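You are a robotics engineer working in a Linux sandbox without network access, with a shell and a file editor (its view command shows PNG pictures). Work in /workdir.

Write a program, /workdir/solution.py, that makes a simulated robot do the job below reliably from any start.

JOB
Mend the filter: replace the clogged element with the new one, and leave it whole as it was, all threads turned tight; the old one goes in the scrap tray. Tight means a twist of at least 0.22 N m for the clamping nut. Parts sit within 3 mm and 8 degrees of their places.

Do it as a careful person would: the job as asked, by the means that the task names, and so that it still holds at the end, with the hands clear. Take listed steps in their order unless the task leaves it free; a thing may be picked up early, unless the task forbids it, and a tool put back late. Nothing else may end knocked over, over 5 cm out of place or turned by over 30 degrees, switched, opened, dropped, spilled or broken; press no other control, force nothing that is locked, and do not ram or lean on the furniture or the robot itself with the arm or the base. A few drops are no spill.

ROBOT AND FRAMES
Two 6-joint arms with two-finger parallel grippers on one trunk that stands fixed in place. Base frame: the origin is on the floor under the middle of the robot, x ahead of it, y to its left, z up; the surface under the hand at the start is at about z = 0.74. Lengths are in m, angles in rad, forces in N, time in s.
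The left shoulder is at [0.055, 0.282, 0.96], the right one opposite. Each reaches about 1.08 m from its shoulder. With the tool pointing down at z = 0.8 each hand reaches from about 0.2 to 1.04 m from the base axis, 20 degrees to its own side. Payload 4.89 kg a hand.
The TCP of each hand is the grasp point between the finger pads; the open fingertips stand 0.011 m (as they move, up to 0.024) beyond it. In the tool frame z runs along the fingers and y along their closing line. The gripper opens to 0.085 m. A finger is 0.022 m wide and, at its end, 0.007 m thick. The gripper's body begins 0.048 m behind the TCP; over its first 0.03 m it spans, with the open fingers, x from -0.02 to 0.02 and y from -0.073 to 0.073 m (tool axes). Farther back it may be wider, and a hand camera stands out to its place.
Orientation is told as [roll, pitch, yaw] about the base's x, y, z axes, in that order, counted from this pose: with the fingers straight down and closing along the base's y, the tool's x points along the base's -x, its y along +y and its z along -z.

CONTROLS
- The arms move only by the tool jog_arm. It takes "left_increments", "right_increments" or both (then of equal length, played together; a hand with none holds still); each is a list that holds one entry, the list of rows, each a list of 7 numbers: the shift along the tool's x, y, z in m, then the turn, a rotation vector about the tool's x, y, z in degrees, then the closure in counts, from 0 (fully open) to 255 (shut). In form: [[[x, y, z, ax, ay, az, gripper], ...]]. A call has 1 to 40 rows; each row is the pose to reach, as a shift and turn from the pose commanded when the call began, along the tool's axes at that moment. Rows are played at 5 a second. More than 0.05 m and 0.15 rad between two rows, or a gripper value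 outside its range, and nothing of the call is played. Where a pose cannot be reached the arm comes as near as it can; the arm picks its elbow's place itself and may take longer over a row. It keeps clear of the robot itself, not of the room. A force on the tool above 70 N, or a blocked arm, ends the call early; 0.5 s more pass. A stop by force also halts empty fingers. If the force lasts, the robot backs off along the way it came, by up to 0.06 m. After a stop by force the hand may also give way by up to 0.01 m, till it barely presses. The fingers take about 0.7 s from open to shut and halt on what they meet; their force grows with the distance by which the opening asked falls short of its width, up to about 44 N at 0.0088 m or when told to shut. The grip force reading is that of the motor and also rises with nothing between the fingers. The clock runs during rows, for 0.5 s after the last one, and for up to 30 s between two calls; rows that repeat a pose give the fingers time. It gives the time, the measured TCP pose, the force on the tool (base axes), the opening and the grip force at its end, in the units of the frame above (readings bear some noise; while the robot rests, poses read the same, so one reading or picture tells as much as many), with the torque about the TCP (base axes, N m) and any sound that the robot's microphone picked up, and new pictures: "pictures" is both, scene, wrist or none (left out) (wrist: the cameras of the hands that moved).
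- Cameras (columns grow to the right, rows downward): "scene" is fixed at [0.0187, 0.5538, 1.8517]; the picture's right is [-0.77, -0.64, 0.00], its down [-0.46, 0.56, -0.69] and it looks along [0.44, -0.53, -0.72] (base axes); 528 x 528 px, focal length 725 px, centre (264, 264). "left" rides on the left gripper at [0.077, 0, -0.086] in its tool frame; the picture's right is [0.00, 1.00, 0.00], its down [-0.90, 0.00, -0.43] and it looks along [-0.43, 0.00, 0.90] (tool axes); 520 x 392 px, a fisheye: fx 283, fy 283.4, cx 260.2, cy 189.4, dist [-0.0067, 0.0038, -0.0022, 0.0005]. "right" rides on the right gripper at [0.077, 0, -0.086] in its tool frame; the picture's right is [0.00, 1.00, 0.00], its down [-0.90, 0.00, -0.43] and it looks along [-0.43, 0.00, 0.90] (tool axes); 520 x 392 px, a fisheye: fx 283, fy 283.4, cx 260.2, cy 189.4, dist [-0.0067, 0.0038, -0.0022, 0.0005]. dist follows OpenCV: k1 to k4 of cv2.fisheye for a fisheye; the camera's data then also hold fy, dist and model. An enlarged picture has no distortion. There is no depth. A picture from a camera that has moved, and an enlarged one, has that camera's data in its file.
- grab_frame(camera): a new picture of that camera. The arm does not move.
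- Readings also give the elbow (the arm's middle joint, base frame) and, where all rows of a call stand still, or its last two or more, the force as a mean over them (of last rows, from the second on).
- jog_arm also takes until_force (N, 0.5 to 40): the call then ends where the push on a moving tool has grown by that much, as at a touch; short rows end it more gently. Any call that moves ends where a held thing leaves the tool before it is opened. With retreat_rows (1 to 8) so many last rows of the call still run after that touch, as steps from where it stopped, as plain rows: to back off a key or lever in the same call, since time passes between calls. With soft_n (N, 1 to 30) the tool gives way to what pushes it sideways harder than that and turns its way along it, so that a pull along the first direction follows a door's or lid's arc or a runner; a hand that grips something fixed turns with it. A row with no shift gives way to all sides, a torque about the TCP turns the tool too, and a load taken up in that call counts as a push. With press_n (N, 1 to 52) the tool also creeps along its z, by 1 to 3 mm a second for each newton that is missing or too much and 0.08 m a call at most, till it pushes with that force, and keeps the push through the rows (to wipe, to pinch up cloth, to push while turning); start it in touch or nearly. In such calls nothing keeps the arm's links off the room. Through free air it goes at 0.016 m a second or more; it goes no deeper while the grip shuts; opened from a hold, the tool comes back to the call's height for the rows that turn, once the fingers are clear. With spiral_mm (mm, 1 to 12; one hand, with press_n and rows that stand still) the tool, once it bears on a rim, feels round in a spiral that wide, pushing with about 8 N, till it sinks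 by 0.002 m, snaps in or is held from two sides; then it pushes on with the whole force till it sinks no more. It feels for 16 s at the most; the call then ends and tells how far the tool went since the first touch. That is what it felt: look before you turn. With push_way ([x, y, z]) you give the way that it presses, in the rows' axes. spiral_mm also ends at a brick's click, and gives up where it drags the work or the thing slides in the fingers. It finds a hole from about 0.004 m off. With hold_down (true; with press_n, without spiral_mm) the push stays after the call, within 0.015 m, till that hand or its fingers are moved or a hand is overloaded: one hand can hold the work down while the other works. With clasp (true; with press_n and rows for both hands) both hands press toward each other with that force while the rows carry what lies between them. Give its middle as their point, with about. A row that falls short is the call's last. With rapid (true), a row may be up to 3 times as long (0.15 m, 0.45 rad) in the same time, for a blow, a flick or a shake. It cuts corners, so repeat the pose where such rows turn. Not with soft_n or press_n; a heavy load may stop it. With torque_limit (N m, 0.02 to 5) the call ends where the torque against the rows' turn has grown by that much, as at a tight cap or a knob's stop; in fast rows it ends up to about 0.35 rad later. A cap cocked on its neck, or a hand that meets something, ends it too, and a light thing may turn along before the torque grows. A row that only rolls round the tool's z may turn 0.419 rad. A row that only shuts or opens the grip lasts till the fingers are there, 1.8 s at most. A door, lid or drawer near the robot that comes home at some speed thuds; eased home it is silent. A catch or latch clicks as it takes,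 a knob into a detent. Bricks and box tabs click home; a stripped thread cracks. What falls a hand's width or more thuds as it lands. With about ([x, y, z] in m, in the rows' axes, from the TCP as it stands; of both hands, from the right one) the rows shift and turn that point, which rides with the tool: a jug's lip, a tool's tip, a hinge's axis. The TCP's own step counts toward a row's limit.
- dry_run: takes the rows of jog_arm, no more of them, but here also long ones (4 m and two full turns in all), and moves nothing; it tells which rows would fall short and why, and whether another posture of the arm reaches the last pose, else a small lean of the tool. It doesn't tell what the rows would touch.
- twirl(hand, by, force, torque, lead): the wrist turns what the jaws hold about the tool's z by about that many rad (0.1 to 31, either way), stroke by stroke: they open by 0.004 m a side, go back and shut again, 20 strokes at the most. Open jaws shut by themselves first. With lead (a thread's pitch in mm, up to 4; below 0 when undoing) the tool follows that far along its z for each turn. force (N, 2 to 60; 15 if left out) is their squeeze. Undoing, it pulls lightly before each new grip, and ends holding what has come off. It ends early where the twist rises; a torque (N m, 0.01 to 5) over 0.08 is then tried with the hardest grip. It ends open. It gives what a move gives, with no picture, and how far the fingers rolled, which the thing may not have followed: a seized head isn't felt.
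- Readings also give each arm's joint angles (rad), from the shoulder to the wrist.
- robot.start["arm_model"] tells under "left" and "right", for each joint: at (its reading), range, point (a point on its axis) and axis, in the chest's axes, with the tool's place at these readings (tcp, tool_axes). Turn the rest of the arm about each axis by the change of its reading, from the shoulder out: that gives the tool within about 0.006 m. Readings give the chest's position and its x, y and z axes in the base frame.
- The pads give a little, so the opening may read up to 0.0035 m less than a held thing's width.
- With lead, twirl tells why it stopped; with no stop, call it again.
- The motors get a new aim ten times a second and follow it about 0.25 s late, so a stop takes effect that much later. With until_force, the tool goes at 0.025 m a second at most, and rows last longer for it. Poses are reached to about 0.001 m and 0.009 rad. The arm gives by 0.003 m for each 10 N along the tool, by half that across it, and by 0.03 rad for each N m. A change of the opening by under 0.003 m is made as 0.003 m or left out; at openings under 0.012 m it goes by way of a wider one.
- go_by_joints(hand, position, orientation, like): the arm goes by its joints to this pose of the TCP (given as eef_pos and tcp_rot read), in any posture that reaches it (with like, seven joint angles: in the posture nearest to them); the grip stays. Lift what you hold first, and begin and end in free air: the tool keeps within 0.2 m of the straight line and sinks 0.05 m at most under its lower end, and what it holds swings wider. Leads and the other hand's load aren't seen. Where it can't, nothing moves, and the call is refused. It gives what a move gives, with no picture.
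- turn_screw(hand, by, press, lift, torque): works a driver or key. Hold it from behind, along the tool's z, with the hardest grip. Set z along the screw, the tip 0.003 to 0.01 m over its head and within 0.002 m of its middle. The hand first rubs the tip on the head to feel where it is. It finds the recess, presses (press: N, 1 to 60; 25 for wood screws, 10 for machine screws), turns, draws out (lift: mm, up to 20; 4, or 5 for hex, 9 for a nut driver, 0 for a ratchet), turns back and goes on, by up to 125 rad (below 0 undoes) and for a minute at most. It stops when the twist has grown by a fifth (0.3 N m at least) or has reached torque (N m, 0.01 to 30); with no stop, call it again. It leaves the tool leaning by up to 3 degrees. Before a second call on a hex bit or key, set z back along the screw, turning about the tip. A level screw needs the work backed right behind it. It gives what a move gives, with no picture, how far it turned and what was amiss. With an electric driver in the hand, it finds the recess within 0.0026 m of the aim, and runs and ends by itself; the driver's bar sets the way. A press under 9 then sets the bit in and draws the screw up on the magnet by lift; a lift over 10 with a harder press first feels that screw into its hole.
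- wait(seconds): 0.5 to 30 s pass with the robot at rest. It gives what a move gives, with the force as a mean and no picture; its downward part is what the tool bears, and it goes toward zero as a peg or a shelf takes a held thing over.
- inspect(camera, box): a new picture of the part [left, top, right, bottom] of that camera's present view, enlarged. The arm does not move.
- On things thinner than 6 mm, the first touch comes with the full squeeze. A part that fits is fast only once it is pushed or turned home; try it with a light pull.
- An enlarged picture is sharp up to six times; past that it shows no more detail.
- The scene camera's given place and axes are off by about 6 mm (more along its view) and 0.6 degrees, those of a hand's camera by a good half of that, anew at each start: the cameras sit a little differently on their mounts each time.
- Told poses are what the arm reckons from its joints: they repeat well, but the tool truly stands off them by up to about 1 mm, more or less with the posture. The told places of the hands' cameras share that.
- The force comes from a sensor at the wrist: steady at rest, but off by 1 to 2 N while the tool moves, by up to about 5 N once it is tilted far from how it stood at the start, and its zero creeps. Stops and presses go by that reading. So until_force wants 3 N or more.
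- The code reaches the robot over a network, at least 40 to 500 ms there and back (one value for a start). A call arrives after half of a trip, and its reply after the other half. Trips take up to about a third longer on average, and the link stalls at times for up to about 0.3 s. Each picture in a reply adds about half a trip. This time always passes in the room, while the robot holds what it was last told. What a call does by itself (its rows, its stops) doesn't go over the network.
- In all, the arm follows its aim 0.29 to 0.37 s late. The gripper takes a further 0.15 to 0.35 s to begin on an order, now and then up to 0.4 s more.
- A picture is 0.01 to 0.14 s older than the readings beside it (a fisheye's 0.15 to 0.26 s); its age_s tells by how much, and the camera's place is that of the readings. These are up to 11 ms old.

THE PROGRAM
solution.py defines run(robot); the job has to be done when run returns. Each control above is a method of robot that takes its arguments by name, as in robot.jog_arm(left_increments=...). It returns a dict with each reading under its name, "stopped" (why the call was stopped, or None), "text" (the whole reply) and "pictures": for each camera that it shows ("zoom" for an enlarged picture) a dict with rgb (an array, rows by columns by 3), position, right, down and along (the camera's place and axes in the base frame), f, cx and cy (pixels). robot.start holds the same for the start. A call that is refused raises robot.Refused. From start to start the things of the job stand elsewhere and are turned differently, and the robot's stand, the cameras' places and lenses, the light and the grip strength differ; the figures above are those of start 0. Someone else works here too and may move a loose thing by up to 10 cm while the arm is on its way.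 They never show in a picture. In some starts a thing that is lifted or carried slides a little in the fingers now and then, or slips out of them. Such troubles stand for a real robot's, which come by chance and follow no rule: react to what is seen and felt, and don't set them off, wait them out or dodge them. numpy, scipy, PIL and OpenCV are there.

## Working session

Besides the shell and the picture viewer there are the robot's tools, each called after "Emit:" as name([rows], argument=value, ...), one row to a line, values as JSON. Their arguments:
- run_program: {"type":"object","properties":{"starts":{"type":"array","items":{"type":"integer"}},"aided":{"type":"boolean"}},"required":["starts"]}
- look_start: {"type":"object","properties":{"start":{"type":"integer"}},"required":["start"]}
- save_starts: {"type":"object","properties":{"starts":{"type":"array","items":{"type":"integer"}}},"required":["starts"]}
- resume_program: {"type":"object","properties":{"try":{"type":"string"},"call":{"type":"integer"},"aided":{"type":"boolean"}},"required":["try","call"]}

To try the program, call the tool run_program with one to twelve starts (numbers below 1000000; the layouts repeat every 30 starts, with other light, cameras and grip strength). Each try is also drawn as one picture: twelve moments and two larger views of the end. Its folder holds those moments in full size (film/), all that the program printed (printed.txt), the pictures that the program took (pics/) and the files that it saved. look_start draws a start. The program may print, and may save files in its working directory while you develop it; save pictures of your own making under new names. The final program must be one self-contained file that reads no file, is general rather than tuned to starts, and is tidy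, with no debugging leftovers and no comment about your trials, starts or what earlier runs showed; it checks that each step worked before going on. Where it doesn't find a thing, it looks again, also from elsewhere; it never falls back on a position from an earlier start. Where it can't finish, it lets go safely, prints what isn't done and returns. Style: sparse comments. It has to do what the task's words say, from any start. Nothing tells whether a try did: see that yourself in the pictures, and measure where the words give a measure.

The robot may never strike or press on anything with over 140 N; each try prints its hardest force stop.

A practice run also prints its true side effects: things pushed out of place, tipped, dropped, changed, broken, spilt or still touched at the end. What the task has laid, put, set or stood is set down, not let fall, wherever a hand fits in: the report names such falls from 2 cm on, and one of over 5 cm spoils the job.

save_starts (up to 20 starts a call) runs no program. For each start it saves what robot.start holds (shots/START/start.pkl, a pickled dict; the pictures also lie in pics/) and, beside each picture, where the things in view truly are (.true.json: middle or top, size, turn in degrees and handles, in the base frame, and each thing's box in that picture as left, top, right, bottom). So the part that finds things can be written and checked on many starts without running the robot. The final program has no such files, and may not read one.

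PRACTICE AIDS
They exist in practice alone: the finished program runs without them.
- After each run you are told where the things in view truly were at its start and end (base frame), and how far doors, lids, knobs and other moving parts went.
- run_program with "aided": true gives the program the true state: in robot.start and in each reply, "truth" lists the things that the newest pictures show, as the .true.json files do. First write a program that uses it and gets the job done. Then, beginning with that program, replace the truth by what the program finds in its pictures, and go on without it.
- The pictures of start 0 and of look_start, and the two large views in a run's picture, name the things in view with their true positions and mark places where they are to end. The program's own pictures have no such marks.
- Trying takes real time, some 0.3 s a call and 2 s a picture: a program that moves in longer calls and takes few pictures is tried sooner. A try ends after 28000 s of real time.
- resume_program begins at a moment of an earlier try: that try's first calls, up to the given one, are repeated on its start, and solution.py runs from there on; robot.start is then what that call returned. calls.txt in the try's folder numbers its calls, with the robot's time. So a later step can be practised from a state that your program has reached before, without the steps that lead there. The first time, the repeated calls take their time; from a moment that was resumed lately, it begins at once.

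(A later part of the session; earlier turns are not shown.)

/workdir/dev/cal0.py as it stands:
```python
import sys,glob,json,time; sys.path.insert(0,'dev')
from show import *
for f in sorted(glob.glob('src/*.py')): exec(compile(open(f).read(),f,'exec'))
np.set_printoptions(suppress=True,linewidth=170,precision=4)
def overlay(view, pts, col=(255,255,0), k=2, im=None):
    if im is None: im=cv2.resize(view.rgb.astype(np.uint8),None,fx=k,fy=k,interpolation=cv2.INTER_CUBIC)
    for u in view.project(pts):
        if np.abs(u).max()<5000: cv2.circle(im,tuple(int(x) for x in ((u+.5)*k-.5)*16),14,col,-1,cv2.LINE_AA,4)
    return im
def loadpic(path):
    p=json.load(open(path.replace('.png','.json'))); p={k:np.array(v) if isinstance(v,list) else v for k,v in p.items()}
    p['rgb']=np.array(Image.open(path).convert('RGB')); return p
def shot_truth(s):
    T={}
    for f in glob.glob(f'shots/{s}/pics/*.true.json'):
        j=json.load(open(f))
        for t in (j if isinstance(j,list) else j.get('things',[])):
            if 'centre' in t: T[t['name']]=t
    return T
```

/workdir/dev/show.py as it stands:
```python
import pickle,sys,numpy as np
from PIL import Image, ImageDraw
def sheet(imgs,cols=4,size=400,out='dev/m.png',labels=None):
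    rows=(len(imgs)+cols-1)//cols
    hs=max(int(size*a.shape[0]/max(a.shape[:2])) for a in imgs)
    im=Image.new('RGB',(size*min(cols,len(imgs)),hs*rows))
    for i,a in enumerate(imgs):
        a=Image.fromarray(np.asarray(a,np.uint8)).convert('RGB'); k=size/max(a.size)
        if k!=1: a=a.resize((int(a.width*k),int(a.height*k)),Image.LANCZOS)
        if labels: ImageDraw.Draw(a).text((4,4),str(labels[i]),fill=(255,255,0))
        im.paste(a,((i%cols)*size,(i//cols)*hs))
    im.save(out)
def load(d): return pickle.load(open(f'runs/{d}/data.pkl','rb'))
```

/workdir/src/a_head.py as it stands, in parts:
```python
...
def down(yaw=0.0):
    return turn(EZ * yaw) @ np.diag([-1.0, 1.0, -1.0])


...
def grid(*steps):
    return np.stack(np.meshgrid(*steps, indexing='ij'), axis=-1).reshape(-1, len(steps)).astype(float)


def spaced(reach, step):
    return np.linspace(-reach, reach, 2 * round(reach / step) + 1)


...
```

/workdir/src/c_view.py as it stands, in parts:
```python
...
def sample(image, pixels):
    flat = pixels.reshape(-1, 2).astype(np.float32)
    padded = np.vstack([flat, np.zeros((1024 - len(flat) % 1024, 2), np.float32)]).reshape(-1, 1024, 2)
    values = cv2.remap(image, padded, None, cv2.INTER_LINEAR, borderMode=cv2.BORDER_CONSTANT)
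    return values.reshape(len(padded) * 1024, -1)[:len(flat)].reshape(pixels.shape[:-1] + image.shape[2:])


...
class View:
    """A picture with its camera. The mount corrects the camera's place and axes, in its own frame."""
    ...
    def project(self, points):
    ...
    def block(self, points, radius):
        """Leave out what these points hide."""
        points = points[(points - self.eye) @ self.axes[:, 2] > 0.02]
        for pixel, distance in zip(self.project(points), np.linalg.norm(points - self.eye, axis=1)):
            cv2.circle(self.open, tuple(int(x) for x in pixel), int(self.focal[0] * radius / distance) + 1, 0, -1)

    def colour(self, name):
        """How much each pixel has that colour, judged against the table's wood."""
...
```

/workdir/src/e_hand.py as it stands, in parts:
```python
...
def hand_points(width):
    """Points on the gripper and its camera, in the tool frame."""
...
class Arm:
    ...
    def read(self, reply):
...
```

View /workdir/runs/018_start1/film.png

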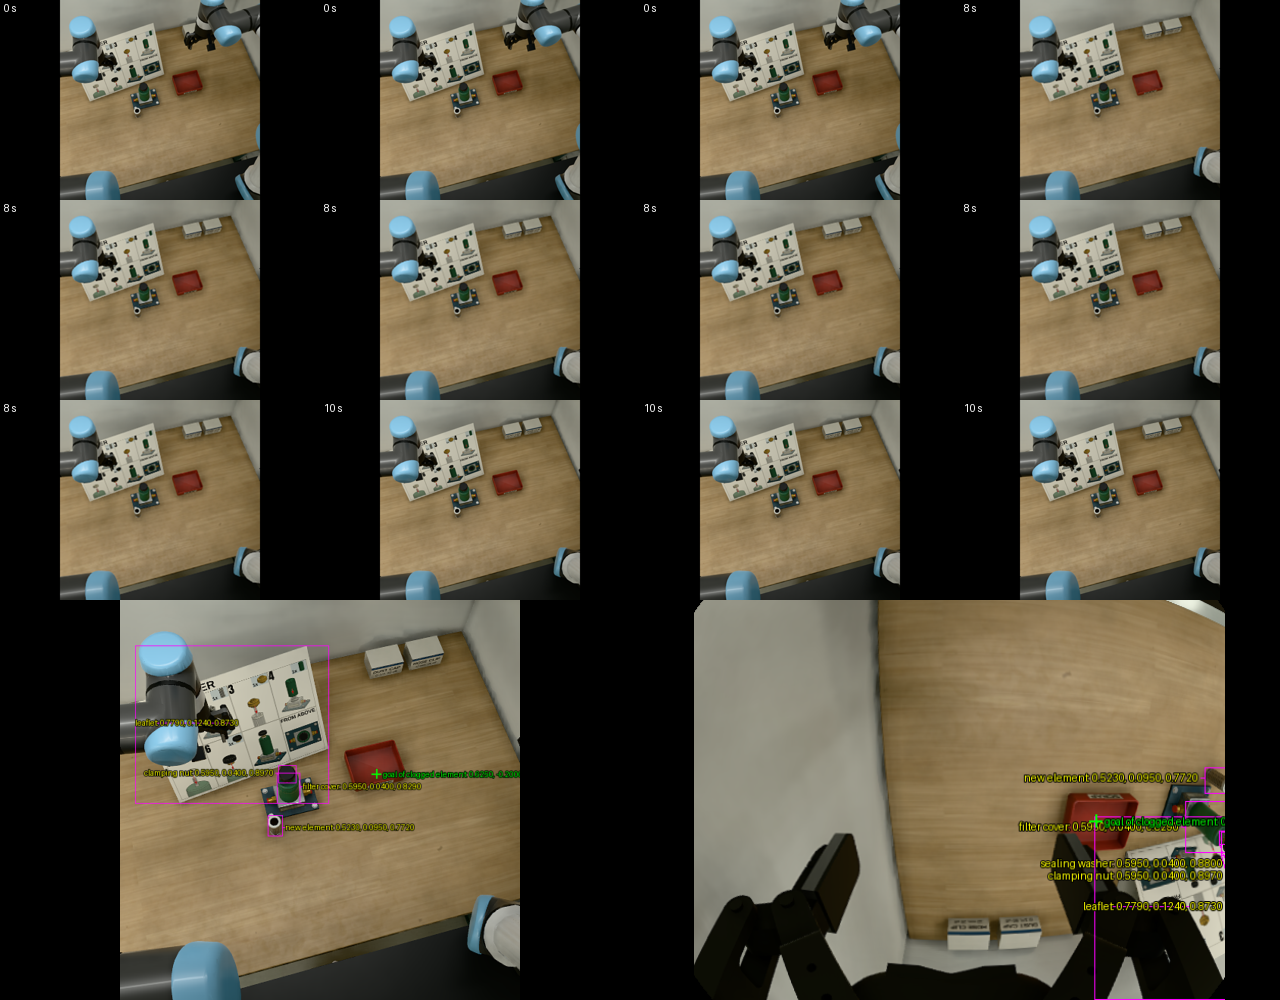

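```bash
cd /workdir; cat > dev/t8.py <<'E'
exec(open('dev/cal0.py').read())
ims=[]
xs,ys=np.arange(1.3,0,-.005),np.arange(1.2,-.9,-.005); P=grid(xs,ys,[.74])
for s in range(30):
    S=pickle.load(open(f'shots/{s}/start.pkl','rb')); acc=0;w=0;wood=0;seen=0
    for h in ('right','left'):
        v=View(S['pictures'][h],np.zeros(6)); v.block(np.array(S[h+'_eef_pos'])+hand_points(.085)@down(S[h+'_tcp_rot'][2]).T,.006)
        px=v.project(grid(np.arange(.3,.7,.01),spaced(.4,.01),[.74])); px=px[sample(v.open,px)>.99]
        v.wood=np.median(sample(v.rgb,px),0)
        px=v.project(P); o=sample(v.open,px); acc=acc+sample(v.rgb,px)*o[:,None]*(150/v.wood.mean()); w=w+o; wood=wood+sample(v.colour('wood'),px); seen=seen+o
    im=(acc/np.maximum(w,1e-3)[:,None]).reshape(len(xs),len(ys),3).clip(0,255)
    W=(wood.reshape(len(xs),-1)>.5)
    col=W[(xs>.45)&(xs<.8)].mean(0); row=W[:,(ys>-.6)&(ys<-.1)].mean(1)
    print(s,'y',ys[col>.3][[0,-1]].round(3),'x',xs[row>.15][[0,-1]].round(3), np.round(S['chest position'],3), S['right_eef_pos'], S['left_eef_pos'])
    if s<9: ims.append(im)
sheet(ims,3,600)
E
python3 dev/t8.py
```

```text
0 y [ 0.88  -0.635] x [0.925 0.28 ] [0.   0.   0.96] [0.5057, -0.2421, 1.1594] [0.6427, 0.264, 1.1124]
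1 y [ 0.825 -0.59 ] x [0.99  0.345] [-0.   -0.    0.96] [0.6372, -0.2257, 1.0952] [0.616, 0.2046, 1.1052]
2 y [ 0.91 -0.59] x [1.045 0.25 ] [-0.    0.    0.96] [0.6265, -0.2932, 1.1116] [0.527, 0.1888, 1.1873]
3 y [ 0.825 -0.585] x [1.08 0.3 ] [-0.   -0.    0.96] [0.536, -0.1642, 1.1728] [0.5285, 0.1866, 1.1085]
4 y [ 0.89  -0.585] x [0.995 0.295] [-0.    0.    0.96] [0.5344, -0.1699, 1.1476] [0.5894, 0.2673, 1.0965]
5 y [ 0.855 -0.63 ] x [1.025 0.315] [ 0.   -0.    0.96] [0.5358, -0.2906, 1.1032] [0.6086, 0.2396, 1.1245]
6 y [ 1.05  -0.575] x [1.055 0.305] [-0.   -0.    0.96] [0.5381, -0.1561, 1.1236] [0.5442, 0.3339, 1.1885]
7 y [ 0.925 -0.645] x [0.99 0.25] [-0.    0.    0.96] [0.5079, -0.2369, 1.1847] [0.526, 0.1933, 1.1573]
8 y [ 0.96  -0.595] x [1.05  0.245] [-0.    0.    0.96] [0.46, -0.1163, 1.1843] [0.5035, 0.2457, 1.1304]
9 y [ 0.89  -0.685] x [0.99 0.24] [0.   0.   0.96] [0.5169, -0.3319, 1.109] [0.5326, 0.1748, 1.1457]
10 y [ 0.895 -0.585] x [1.02  0.285] [0.   0.   0.96] [0.6306, -0.2576, 1.1121] [0.5664, 0.2516, 1.1291]
11 y [ 0.9   -0.585] x [1.03  0.295] [ 0.   -0.    0.96] [0.5156, -0.2203, 1.1774] [0.5123, 0.2275, 1.1412]
12 y [ 0.905 -0.58 ] x [1.045 0.3  ] [-0.    0.    0.96] [0.5209, -0.2065, 1.1311] [0.5033, 0.2468, 1.1282]
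13 y [ 0.905 -0.58 ] x [0.99 0.26] [-0.   -0.    0.96] [0.5679, -0.2528, 1.0929] [0.5612, 0.2003, 1.1563]
14 y [ 0.845 -0.585] x [0.995 0.305] [-0.    0.    0.96] [0.5325, -0.1751, 1.0903] [0.6067, 0.2305, 1.0977]
15 y [ 1.025 -0.585] x [0.94 0.22] [0.   0.   0.96] [0.5227, -0.2026, 1.1784] [0.5268, 0.2856, 1.1695]
16 y [ 0.845 -0.645] x [1.035 0.24 ] [-0.    0.    0.96] [0.4981, -0.258, 1.1806] [0.533, 0.1739, 1.1471]
17 y [ 0.905 -0.595] x [0.995 0.235] [-0.   -0.    0.96] [0.5316, -0.1776, 1.1341] [0.5166, 0.2175, 1.1143]
18 y [ 1.05 -0.58] x [0.945 0.195] [ 0.   -0.    0.96] [0.516, -0.219, 1.141] [0.5058, 0.3124, 1.186]
19 y [ 0.93  -0.585] x [0.995 0.225] [-0.    0.    0.96] [0.5066, -0.2398, 1.1693] [0.5214, 0.2055, 1.1509]
20 y [ 0.905 -0.59 ] x [0.995 0.3  ] [ 0.   -0.    0.96] [0.5574, -0.2106, 1.1208] [0.565, 0.2678, 1.0986]
21 y [ 1.01 -0.59] x [1.035 0.295] [ 0.   -0.    0.96] [0.599, -0.2213, 1.0886] [0.5134, 0.2244, 1.1944]
22 y [ 0.995 -0.59 ] x [1.005 0.295] [-0.    0.    0.96] [0.533, -0.173, 1.0958] [0.5098, 0.2329, 1.1735]
23 y [ 0.865 -0.625] x [1.06  0.355] [-0.   -0.    0.96] [0.5513, -0.2909, 1.1178] [0.5778, 0.197, 1.1541]
24 y [ 0.885 -0.595] x [1.   0.24] [-0.   -0.    0.96] [0.5379, -0.1571, 1.1166] [0.5251, 0.1964, 1.1272]
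25 y [ 0.985 -0.58 ] x [1.04 0.25] [-0.   -0.    0.96] [0.6151, -0.2014, 1.1183] [0.5214, 0.2065, 1.1942]
26 y [ 0.955 -0.585] x [0.995 0.32 ] [0.   0.   0.96] [0.5786, -0.2137, 1.1587] [0.5839, 0.3396, 1.0902]
27 y [ 0.905 -0.695] x [1.    0.235] [-0.   -0.    0.96] [0.5024, -0.2489, 1.1228] [0.5216, 0.2059, 1.1339]
28 y [ 0.98  -0.585] x [0.985 0.205] [ 0.   -0.    0.96] [0.5894, -0.1614, 1.1232] [0.505, 0.2432, 1.1518]
29 y [ 0.955 -0.595] x [0.95  0.215] [-0.    0.    0.96] [0.6369, -0.22, 1.1003] [0.5097, 0.2334, 1.1502]
```

View /workdir/dev/m.png

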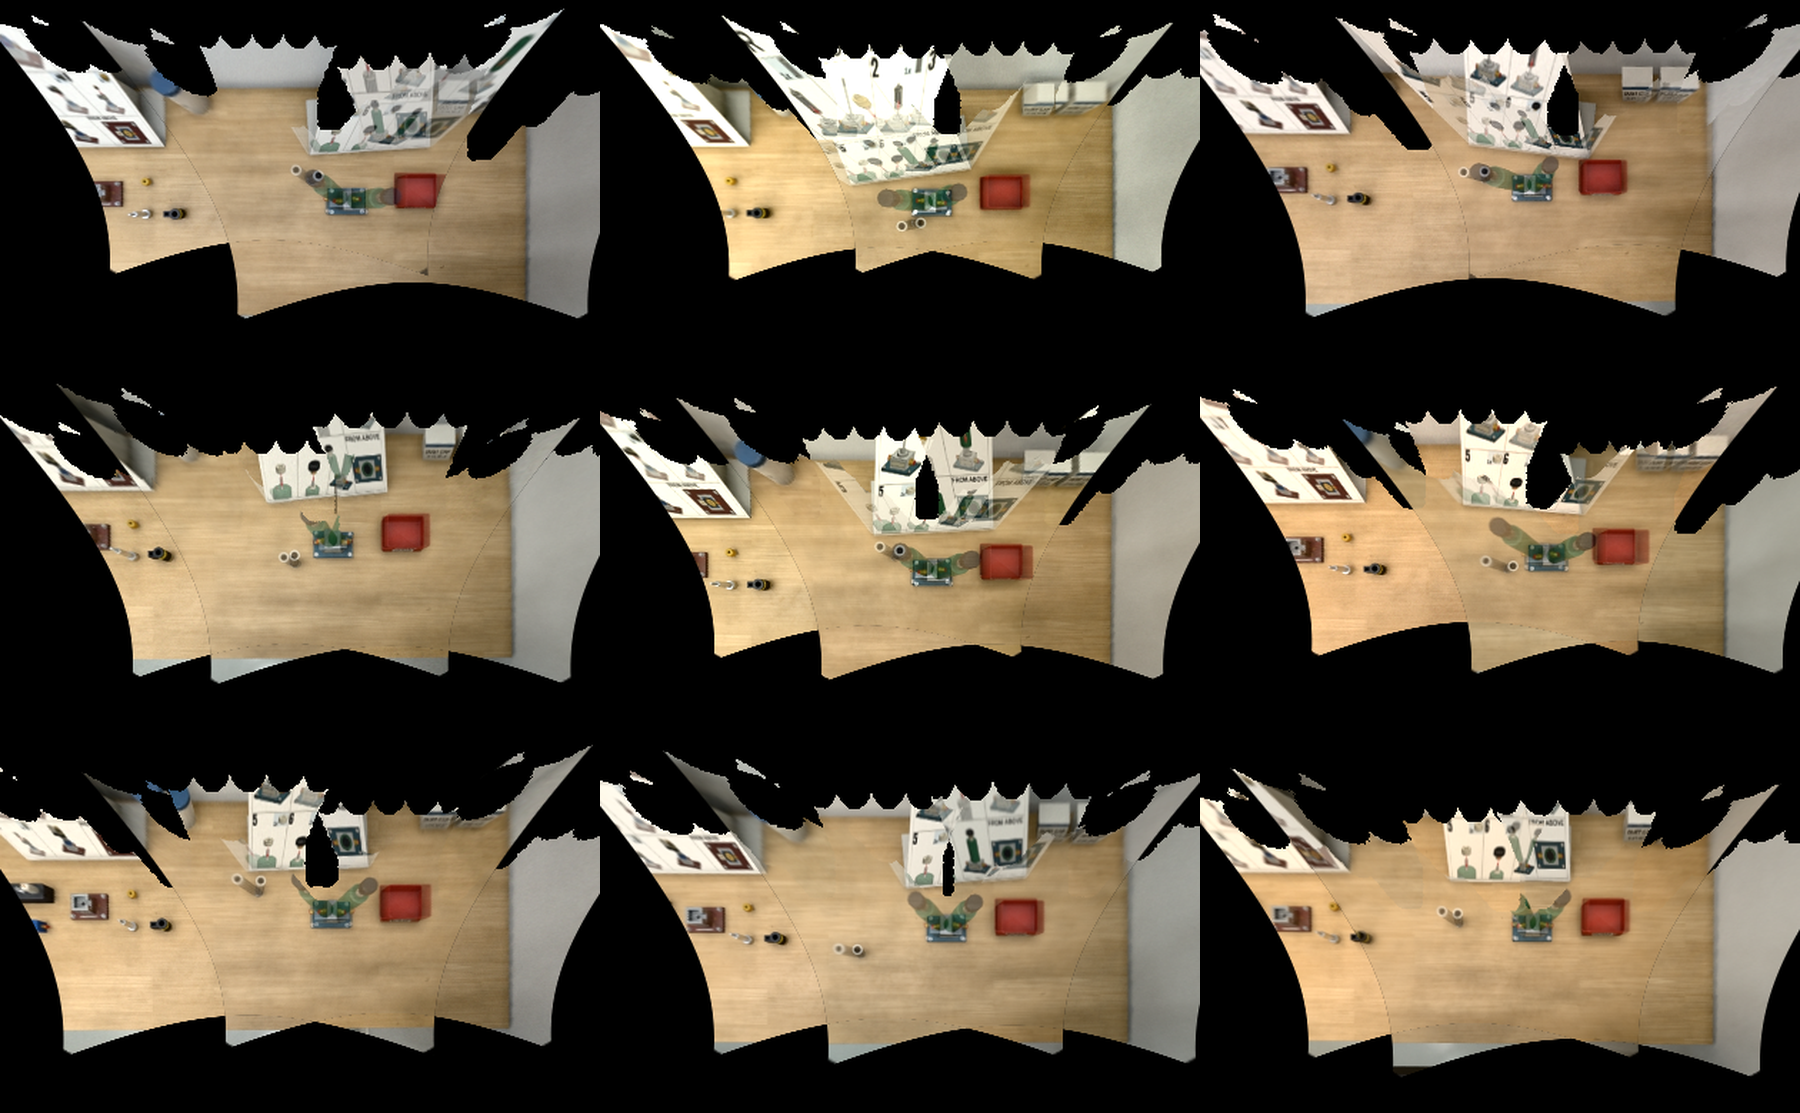

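```bash
cd /workdir && wc -l src/*.py && cat src/a_head.py src/b_shapes.py src/c_view.py
```

```text
   95 src/a_head.py
   97 src/b_shapes.py
  139 src/c_view.py
  164 src/d_world.py
  198 src/e_hand.py
   94 src/f_fit.py
  132 src/g_plan.py
  475 src/h_job.py
 1394 total
"""Replace the clogged element of the glue filter and put the filter together again."""
import itertools

import cv2
import numpy as np
from scipy import ndimage
from scipy.spatial.transform import Rotation

MM = 0.001
EX, EY, EZ = np.eye(3)
TABLE_ABOUT = 0.74


class Trouble(Exception):
    """The job cannot go on."""


class Setback(Exception):
    """A step went wrong and is worth another go."""


# ---------------------------------------------------------------- geometry

def unit(v):
    return v / np.maximum(np.linalg.norm(v, axis=-1, keepdims=True), 1e-12)


def norm(v):
    return float(np.linalg.norm(v))


def angle_between(a, b):
    return float(np.arctan2(norm(np.cross(a, b)), a @ b))


def turn(vector):
    return cv2.Rodrigues(np.asarray(vector, float))[0]


def turn_vector(matrix):
    return Rotation.from_matrix(matrix).as_rotvec()


def turn_onto(a, b):
    cross = np.cross(a, b)
    return turn((unit(cross) if norm(cross) > 1e-9 else across(a)[0]) * angle_between(a, b))


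def level(angle):
    return np.array([np.cos(angle), np.sin(angle), 0.0])


def down(yaw=0.0):
    return turn(EZ * yaw) @ np.diag([-1.0, 1.0, -1.0])


def across(axis):
    """Two directions square to the axis; the first is level."""
    u = unit(np.cross(EZ, axis)) if abs(axis[2]) < 0.99 else unit(np.cross(EY, axis))
    return u, np.cross(axis, u)


def at_height(point, z):
    return np.array([point[0], point[1], z])


def grid(*steps):
    return np.stack(np.meshgrid(*steps, indexing='ij'), axis=-1).reshape(-1, len(steps)).astype(float)


def spaced(reach, step):
    return np.linspace(-reach, reach, 2 * round(reach / step) + 1)


def circle(radius, height, count):
    return np.array([radius * level(a) + height * EZ for a in np.arange(count) * 2 * np.pi / count])


def box_distance(points, middle, half):
    out = np.abs(points - middle) - half
    return np.linalg.norm(np.maximum(out, 0), axis=-1) + np.minimum(out.max(axis=-1), 0)


def box_skin(low, high, step):
    points = grid(*(np.linspace(a, b, int(np.ceil((b - a) / step)) + 1) for a, b in zip(low, high)))
    return points[(np.isclose(points, low) | np.isclose(points, high)).any(axis=1)]


SIGHT_STEPS = np.r_[0.6, 1.2, 2, 3:110:2.5, 110:200:6][:, None, None] * MM


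def in_sight(points, eye, distance):
    return (distance(points + SIGHT_STEPS * unit(eye - points)) > -0.1 * MM).all(axis=0)


# ---------------------------------------------------------------- shapes

class Shape:
    """A turned part. Profiles are (radius, height) in mm from its foot; rims are the edges that show."""

    def __init__(self, outer, bore, rims):
        self.outer, self.bore, self.rims = (np.array(p, float) * MM for p in (outer, bore, rims))
        self.radius, self.height = self.outer.max(axis=0)
        self.size = np.hypot(self.radius, self.height / 2)
        line = np.vstack([[self.bore[0, 0], 0], self.outer, [self.bore[-1, 0], self.height]])
        points, normals = [], []
        for p, q in zip(line, line[1:]):
            count = int(norm(q - p) / 0.004 + 0.7)
            for k in range(count):
                r, h = p + (q - p) * (k + 0.5) / count
                around = max(6, int(2 * np.pi * r / 0.005))
                points.append(circle(r, h, around))
                normals.append(unit(circle((q - p)[1], (p - q)[0], around)))
        self.points, self.normals = np.vstack(points), np.vstack(normals)

    @staticmethod
    def radius_at(profile, h):
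        return np.interp(h, profile[:, 1] + np.arange(len(profile)) * 1e-9, profile[:, 0])


class Body:
    """A shape with the place of its foot and the direction of its axis."""

    def __init__(self, shape, foot, axis=EZ):
        self.shape, self.foot, self.axis = shape, foot, axis
        self.middle = foot + axis * shape.height / 2
        self.tilt = angle_between(axis, EZ)

    def moved(self, shift, rotation=np.eye(3), pivot=0.0):
        return Body(self.shape, rotation @ (self.foot - pivot) + pivot + shift, rotation @ self.axis)

    def reversed(self):
        return Body(self.shape, self.foot + self.axis * self.shape.height, -self.axis)

    def lowest(self):
        r, h = self.shape.outer.T
        return self.foot[2] + (h * self.axis[2] - r * np.sin(self.tilt)).min()

    def resting(self, point):
        """Shifted so that its middle is over that point and its lowest edge as high as it."""
        return self.moved(point - at_height(self.middle, self.lowest()))

    def distance(self, points):
        """About how far the points are from the material; below zero inside it."""
        h = (points - self.foot) @ self.axis
        r = np.sqrt(np.maximum(((points - self.foot) ** 2).sum(axis=-1) - h * h, 0))
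        outer, bore = (Shape.radius_at(p, h) for p in (self.shape.outer, self.shape.bore))
        return np.maximum.reduce([r - outer, np.where(bore > 0, bore - r, -1.0), -h, h - self.shape.height])

    def skin(self):
        frame = np.array([*across(self.axis), self.axis])
        return self.foot + self.shape.points @ frame, self.shape.normals @ frame

    def edges(self, eye):
        """Points and tangents on the rims and on the flanks' outlines, where the eye sees them."""
        aside = (eye - self.foot) - self.axis * ((eye - self.foot) @ self.axis)
        u = unit(aside) if norm(aside) > MM else across(self.axis)[0]
        v = np.cross(self.axis, u)
        points, tangents = [], []
        for r, h in self.shape.rims:
            a = np.linspace(0, 2 * np.pi, int(np.clip(r / 0.25 / MM, 28, 80)), endpoint=False)[:, None]
            points.append(self.foot + self.axis * h + r * (np.cos(a) * u + np.sin(a) * v))
            tangents.append(np.cos(a) * v - np.sin(a) * u)
        for (r, low), (next_r, high) in zip(self.shape.outer, self.shape.outer[1:]):
            if r == next_r and high - low > 3 * MM and norm(aside) > 1.2 * r:
                h = np.linspace(low + MM / 2, high - MM / 2, int(np.clip((high - low) / 1.5 / MM, 4, 30)))[:, None]
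                a = np.arccos(r / norm(aside))
                for side in (-1, 1):
                    points.append(self.foot + self.axis * h + r * (np.cos(a) * u + side * np.sin(a) * v))
                    tangents.append(np.tile(self.axis, (len(h), 1)))
        points, tangents = np.vstack(points), np.vstack(tangents)
        seen = in_sight(points, eye, self.distance)
        return points[seen], tangents[seen]


NUT = Shape(outer=[(10, 0), (10, 9), (17, 9), (19.3, 11), (19.3, 22.2), (17, 25)],
            bore=[(4, 0), (4, 20), (0, 20), (0, 25)],
            rims=[(10, 0), (4, 0), (19.3, 11), (19.3, 22.2), (17, 25)])
WASHER = Shape(outer=[(11.5, 0), (11.5, 9)],
               bore=[(4.5, 0), (4.5, 9)],
               rims=[(11.5, 0.3), (11.5, 8.7), (4.5, 0.3), (4.5, 8.7)])
COVER = Shape(outer=[(26, 0), (26, 58), (26.45, 58), (26.45, 84), (26, 84), (26, 90.8), (23, 94)],
              bore=[(22.5, 0), (22.5, 88), (5, 88), (5, 94)],
              rims=[(26, 0), (22.5, 0), (26, 90.8), (23, 94), (5, 94)])
RETAINER = Shape(outer=[(8.7, 0), (9.9, 1.2), (9.9, 6), (16, 6), (16, 16), (8, 16), (8, 22)],
                 bore=[(4.5, 0), (4.5, 22)],
                 rims=[(9.9, 1.2), (16, 6.2), (16, 15.7), (8, 21.6), (4.5, 21.3), (4.5, 0.7)])
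ELEMENT = Shape(outer=[(16, 0), (16, 6), (15.5, 6), (15.5, 58), (16, 58), (16, 64)],
                bore=[(10, 0), (10, 64)],
                rims=[(16, 0.3), (16, 6), (16, 58), (16, 63.7), (10, 0.6), (10, 63.4)])


# ---------------------------------------------------------------- pictures

def sample(image, pixels):
    flat = pixels.reshape(-1, 2).astype(np.float32)
    padded = np.vstack([flat, np.zeros((1024 - len(flat) % 1024, 2), np.float32)]).reshape(-1, 1024, 2)
    values = cv2.remap(image, padded, None, cv2.INTER_LINEAR, borderMode=cv2.BORDER_CONSTANT)
    return values.reshape(len(padded) * 1024, -1)[:len(flat)].reshape(pixels.shape[:-1] + image.shape[2:])


def above(value, limit, soft=0.05):
    return np.clip((value - limit) / soft + 0.5, 0, 1)


class View:
    """A picture with its camera. The mount corrects the camera's place and axes, in its own frame."""

    def __init__(self, picture, mount, wood=None):
        self.rgb = np.asarray(picture['rgb'], np.float32)
        self.size = np.array(self.rgb.shape[1::-1])
        self.told_eye = np.array(picture['position'], float)
        self.told_axes = Rotation.from_matrix(np.c_[picture['right'], picture['down'], picture['along']]).as_matrix()
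        self.focal = np.array([picture['f'], picture.get('fy', picture['f'])])
        self.centre = np.array([picture['cx'], picture['cy']]) - 0.5
        self.dist = picture.get('dist')
        self.wood, self.slopes, self.tints = wood, {}, None
        self.open = np.ones(self.rgb.shape[:2], np.float32)
        self.remount(mount)

    def remount(self, mount):
        self.eye = self.told_eye + self.told_axes @ mount[:3]
        self.axes = self.told_axes @ turn(mount[3:])

    def project(self, points):
        q = (points - self.eye) @ self.axes
        if self.dist is None:
            return self.centre + self.focal * q[..., :2] / np.maximum(q[..., 2:], 1e-6)
        r = np.maximum(np.linalg.norm(q[..., :2], axis=-1, keepdims=True), 1e-9)
        angle = np.arctan2(r, q[..., 2:])
        bend = np.polyval([*self.dist[::-1], 1], np.minimum(angle * angle, 2))
        return self.centre + self.focal * q[..., :2] / r * angle * bend

    def covers(self, pixels, margin=4):
        return ((pixels > margin) & (pixels < self.size - 1 - margin)).all(axis=-1)

    def scale(self, point):
        """Pixels per metre at that point."""
        return norm(self.project(point + self.axes[:, 0] * MM) - self.project(point)) / MM

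    def block(self, points, radius):
        """Leave out what these points hide."""
        points = points[(points - self.eye) @ self.axes[:, 2] > 0.02]
        for pixel, distance in zip(self.project(points), np.linalg.norm(points - self.eye, axis=1)):
            cv2.circle(self.open, tuple(int(x) for x in pixel), int(self.focal[0] * radius / distance) + 1, 0, -1)

    def colour(self, name):
        """How much each pixel has that colour, judged against the table's wood."""
        if self.tints is None:
            log = np.log((cv2.GaussianBlur(self.rgb, (0, 0), 0.8) + 10) / (self.wood + 10)).astype(np.float32)
            light, green, blue = log.mean(axis=2), log[..., 1] - log[..., 0], log[..., 2] - log[..., 1]
            yellow = 0.33 * np.minimum(light, 0) - blue
            self.tints = dict(
                wood=above(green, -0.2) * above(-green, -0.08) * above(-yellow, -0.2) * above(-blue, -0.1),
                white=above(light, -0.15, 0.3) * above(blue, 0.1) * above(green, 0.05) * above(-green, -0.27),
                green=above(green, 0.17) * above(green - blue, 0.3),
                teal=above(green, 0.28) * above(blue, 0.2),
                black=above(-light, 0.7, 0.2) * above(blue, 0, 0.1) * above(green, -0.05) * above(-green, -0.36),
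                red=above(-green, 0.42, 0.1) * above(blue, -0.25, 0.1),
                brown=above(yellow, 0.22, 0.1) * above(-green, -0.08) * above(green, -0.55))
        return self.tints[name] * self.open

    def slope(self, blur):
        """The colour gradient's structure tensor (xx, xy, yy)."""
        if blur not in self.slopes:
            image = cv2.GaussianBlur(np.sqrt(self.rgb + 8), (0, 0), blur)
            gx, gy = (cv2.Sobel(image, cv2.CV_32F, *d, ksize=3) * (blur / 8) for d in ((1, 0), (0, 1)))
            self.slopes[blur] = np.dstack([(gx * gx).sum(axis=2), (gx * gy).sum(axis=2), (gy * gy).sum(axis=2)])
        return self.slopes[blur]


class Outline:
    """A model's edges laid over a picture, and how they move there when it shifts or turns about a pivot."""

    FAINT = 0.09 ** 2

    def __init__(self, view, model, pivot):
        points, tangents = model.edges(view.eye)
        keep = view.covers(view.project(points))
        points, tangents = points[keep], tangents[keep]
        self.view, self.pixels = view, view.project(points)
        self.along = unit(view.project(points + 1e-5 * tangents) - self.pixels)
        self.normals = self.along[:, ::-1] * [1, -1]
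        moves = [*np.eye(3), *(np.cross(e, points - pivot) for e in np.eye(3))]
        self.flow = np.stack([view.project(points + 1e-5 * m) - self.pixels for m in moves], axis=-1) / 1e-5

    def contrast(self, pixels, blur):
        """Squared contrast across and along the edge at each of its points."""
        s = sample(self.view.slope(blur), pixels)
        nx, ny = self.normals.T.astype(np.float32)
        cross = s[..., 0] * (nx * nx) + s[..., 1] * (2 * nx * ny) + s[..., 2] * (ny * ny)
        return cross, s[..., 0] + s[..., 2] - cross

    def match(self, shifts, blur):
        """How well the edges match after each of these small shifts."""
        pixels = self.pixels + np.tensordot(shifts, self.flow[..., :3], axes=(1, 2))
        cross, along = self.contrast(pixels, blur)
        score = ((cross - 2 * along) / (cross + along + 4 * self.FAINT)).clip(-0.3, 1)
        return score.sum(axis=1) / max(len(self.pixels), 60)

    def measure(self, reach):
        """The offsets to the nearest fitting edges in the picture, their weights and their derivatives."""
        steps = spaced(reach + 0.5, 0.5)
        line = self.pixels + steps[:, None, None] * self.normals
        strip = line + np.array([-1.5, 0, 1.5])[:, None, None, None] * self.along
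        cross, along = (c.mean(axis=0) for c in self.contrast(strip, 1.1))
        peak = (cross[1:-1] >= cross[:-2]) & (cross[1:-1] > cross[2:])
        clear = ((cross - 3 * along) / (cross + along + self.FAINT)).clip(0, 1)[1:-1] * peak
        k, i = (clear * np.exp(-(steps[1:-1, None] / reach) ** 2)).argmax(axis=0), np.arange(len(self.pixels))
        low, mid, high = (np.sqrt(np.maximum(cross[k + j, i], 0)) for j in range(3))
        offset = steps[k + 1] + (0.25 * (high - low) / np.maximum(2 * mid - low - high, 1e-9)).clip(-0.3, 0.3)
        return offset, clear[k, i], np.einsum('ni,nij->nj', self.normals, self.flow)


REACHES = (14, 11, 8, 6, 5, 4, 3, 3)


def robust_step(offset, weight, jacobian, reach, prior, spread):
    """One robust least-squares step; prior is where the unknowns are expected, spread how surely."""
    step, noise = np.zeros(len(spread)), max(1.2, reach / 3)
    for _ in range(4):
        w = weight / (noise ** 2 + (offset - jacobian @ step) ** 2) / 3
        step = np.linalg.solve((jacobian.T * w) @ jacobian + np.diag(spread ** -2.0),
                               (jacobian.T * w) @ offset + prior / spread ** 2)
    return step


def agreement(offset, weight):
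    return float(np.sum(weight * np.exp(-(offset / 2) ** 2))) / max(len(offset), 60)
```

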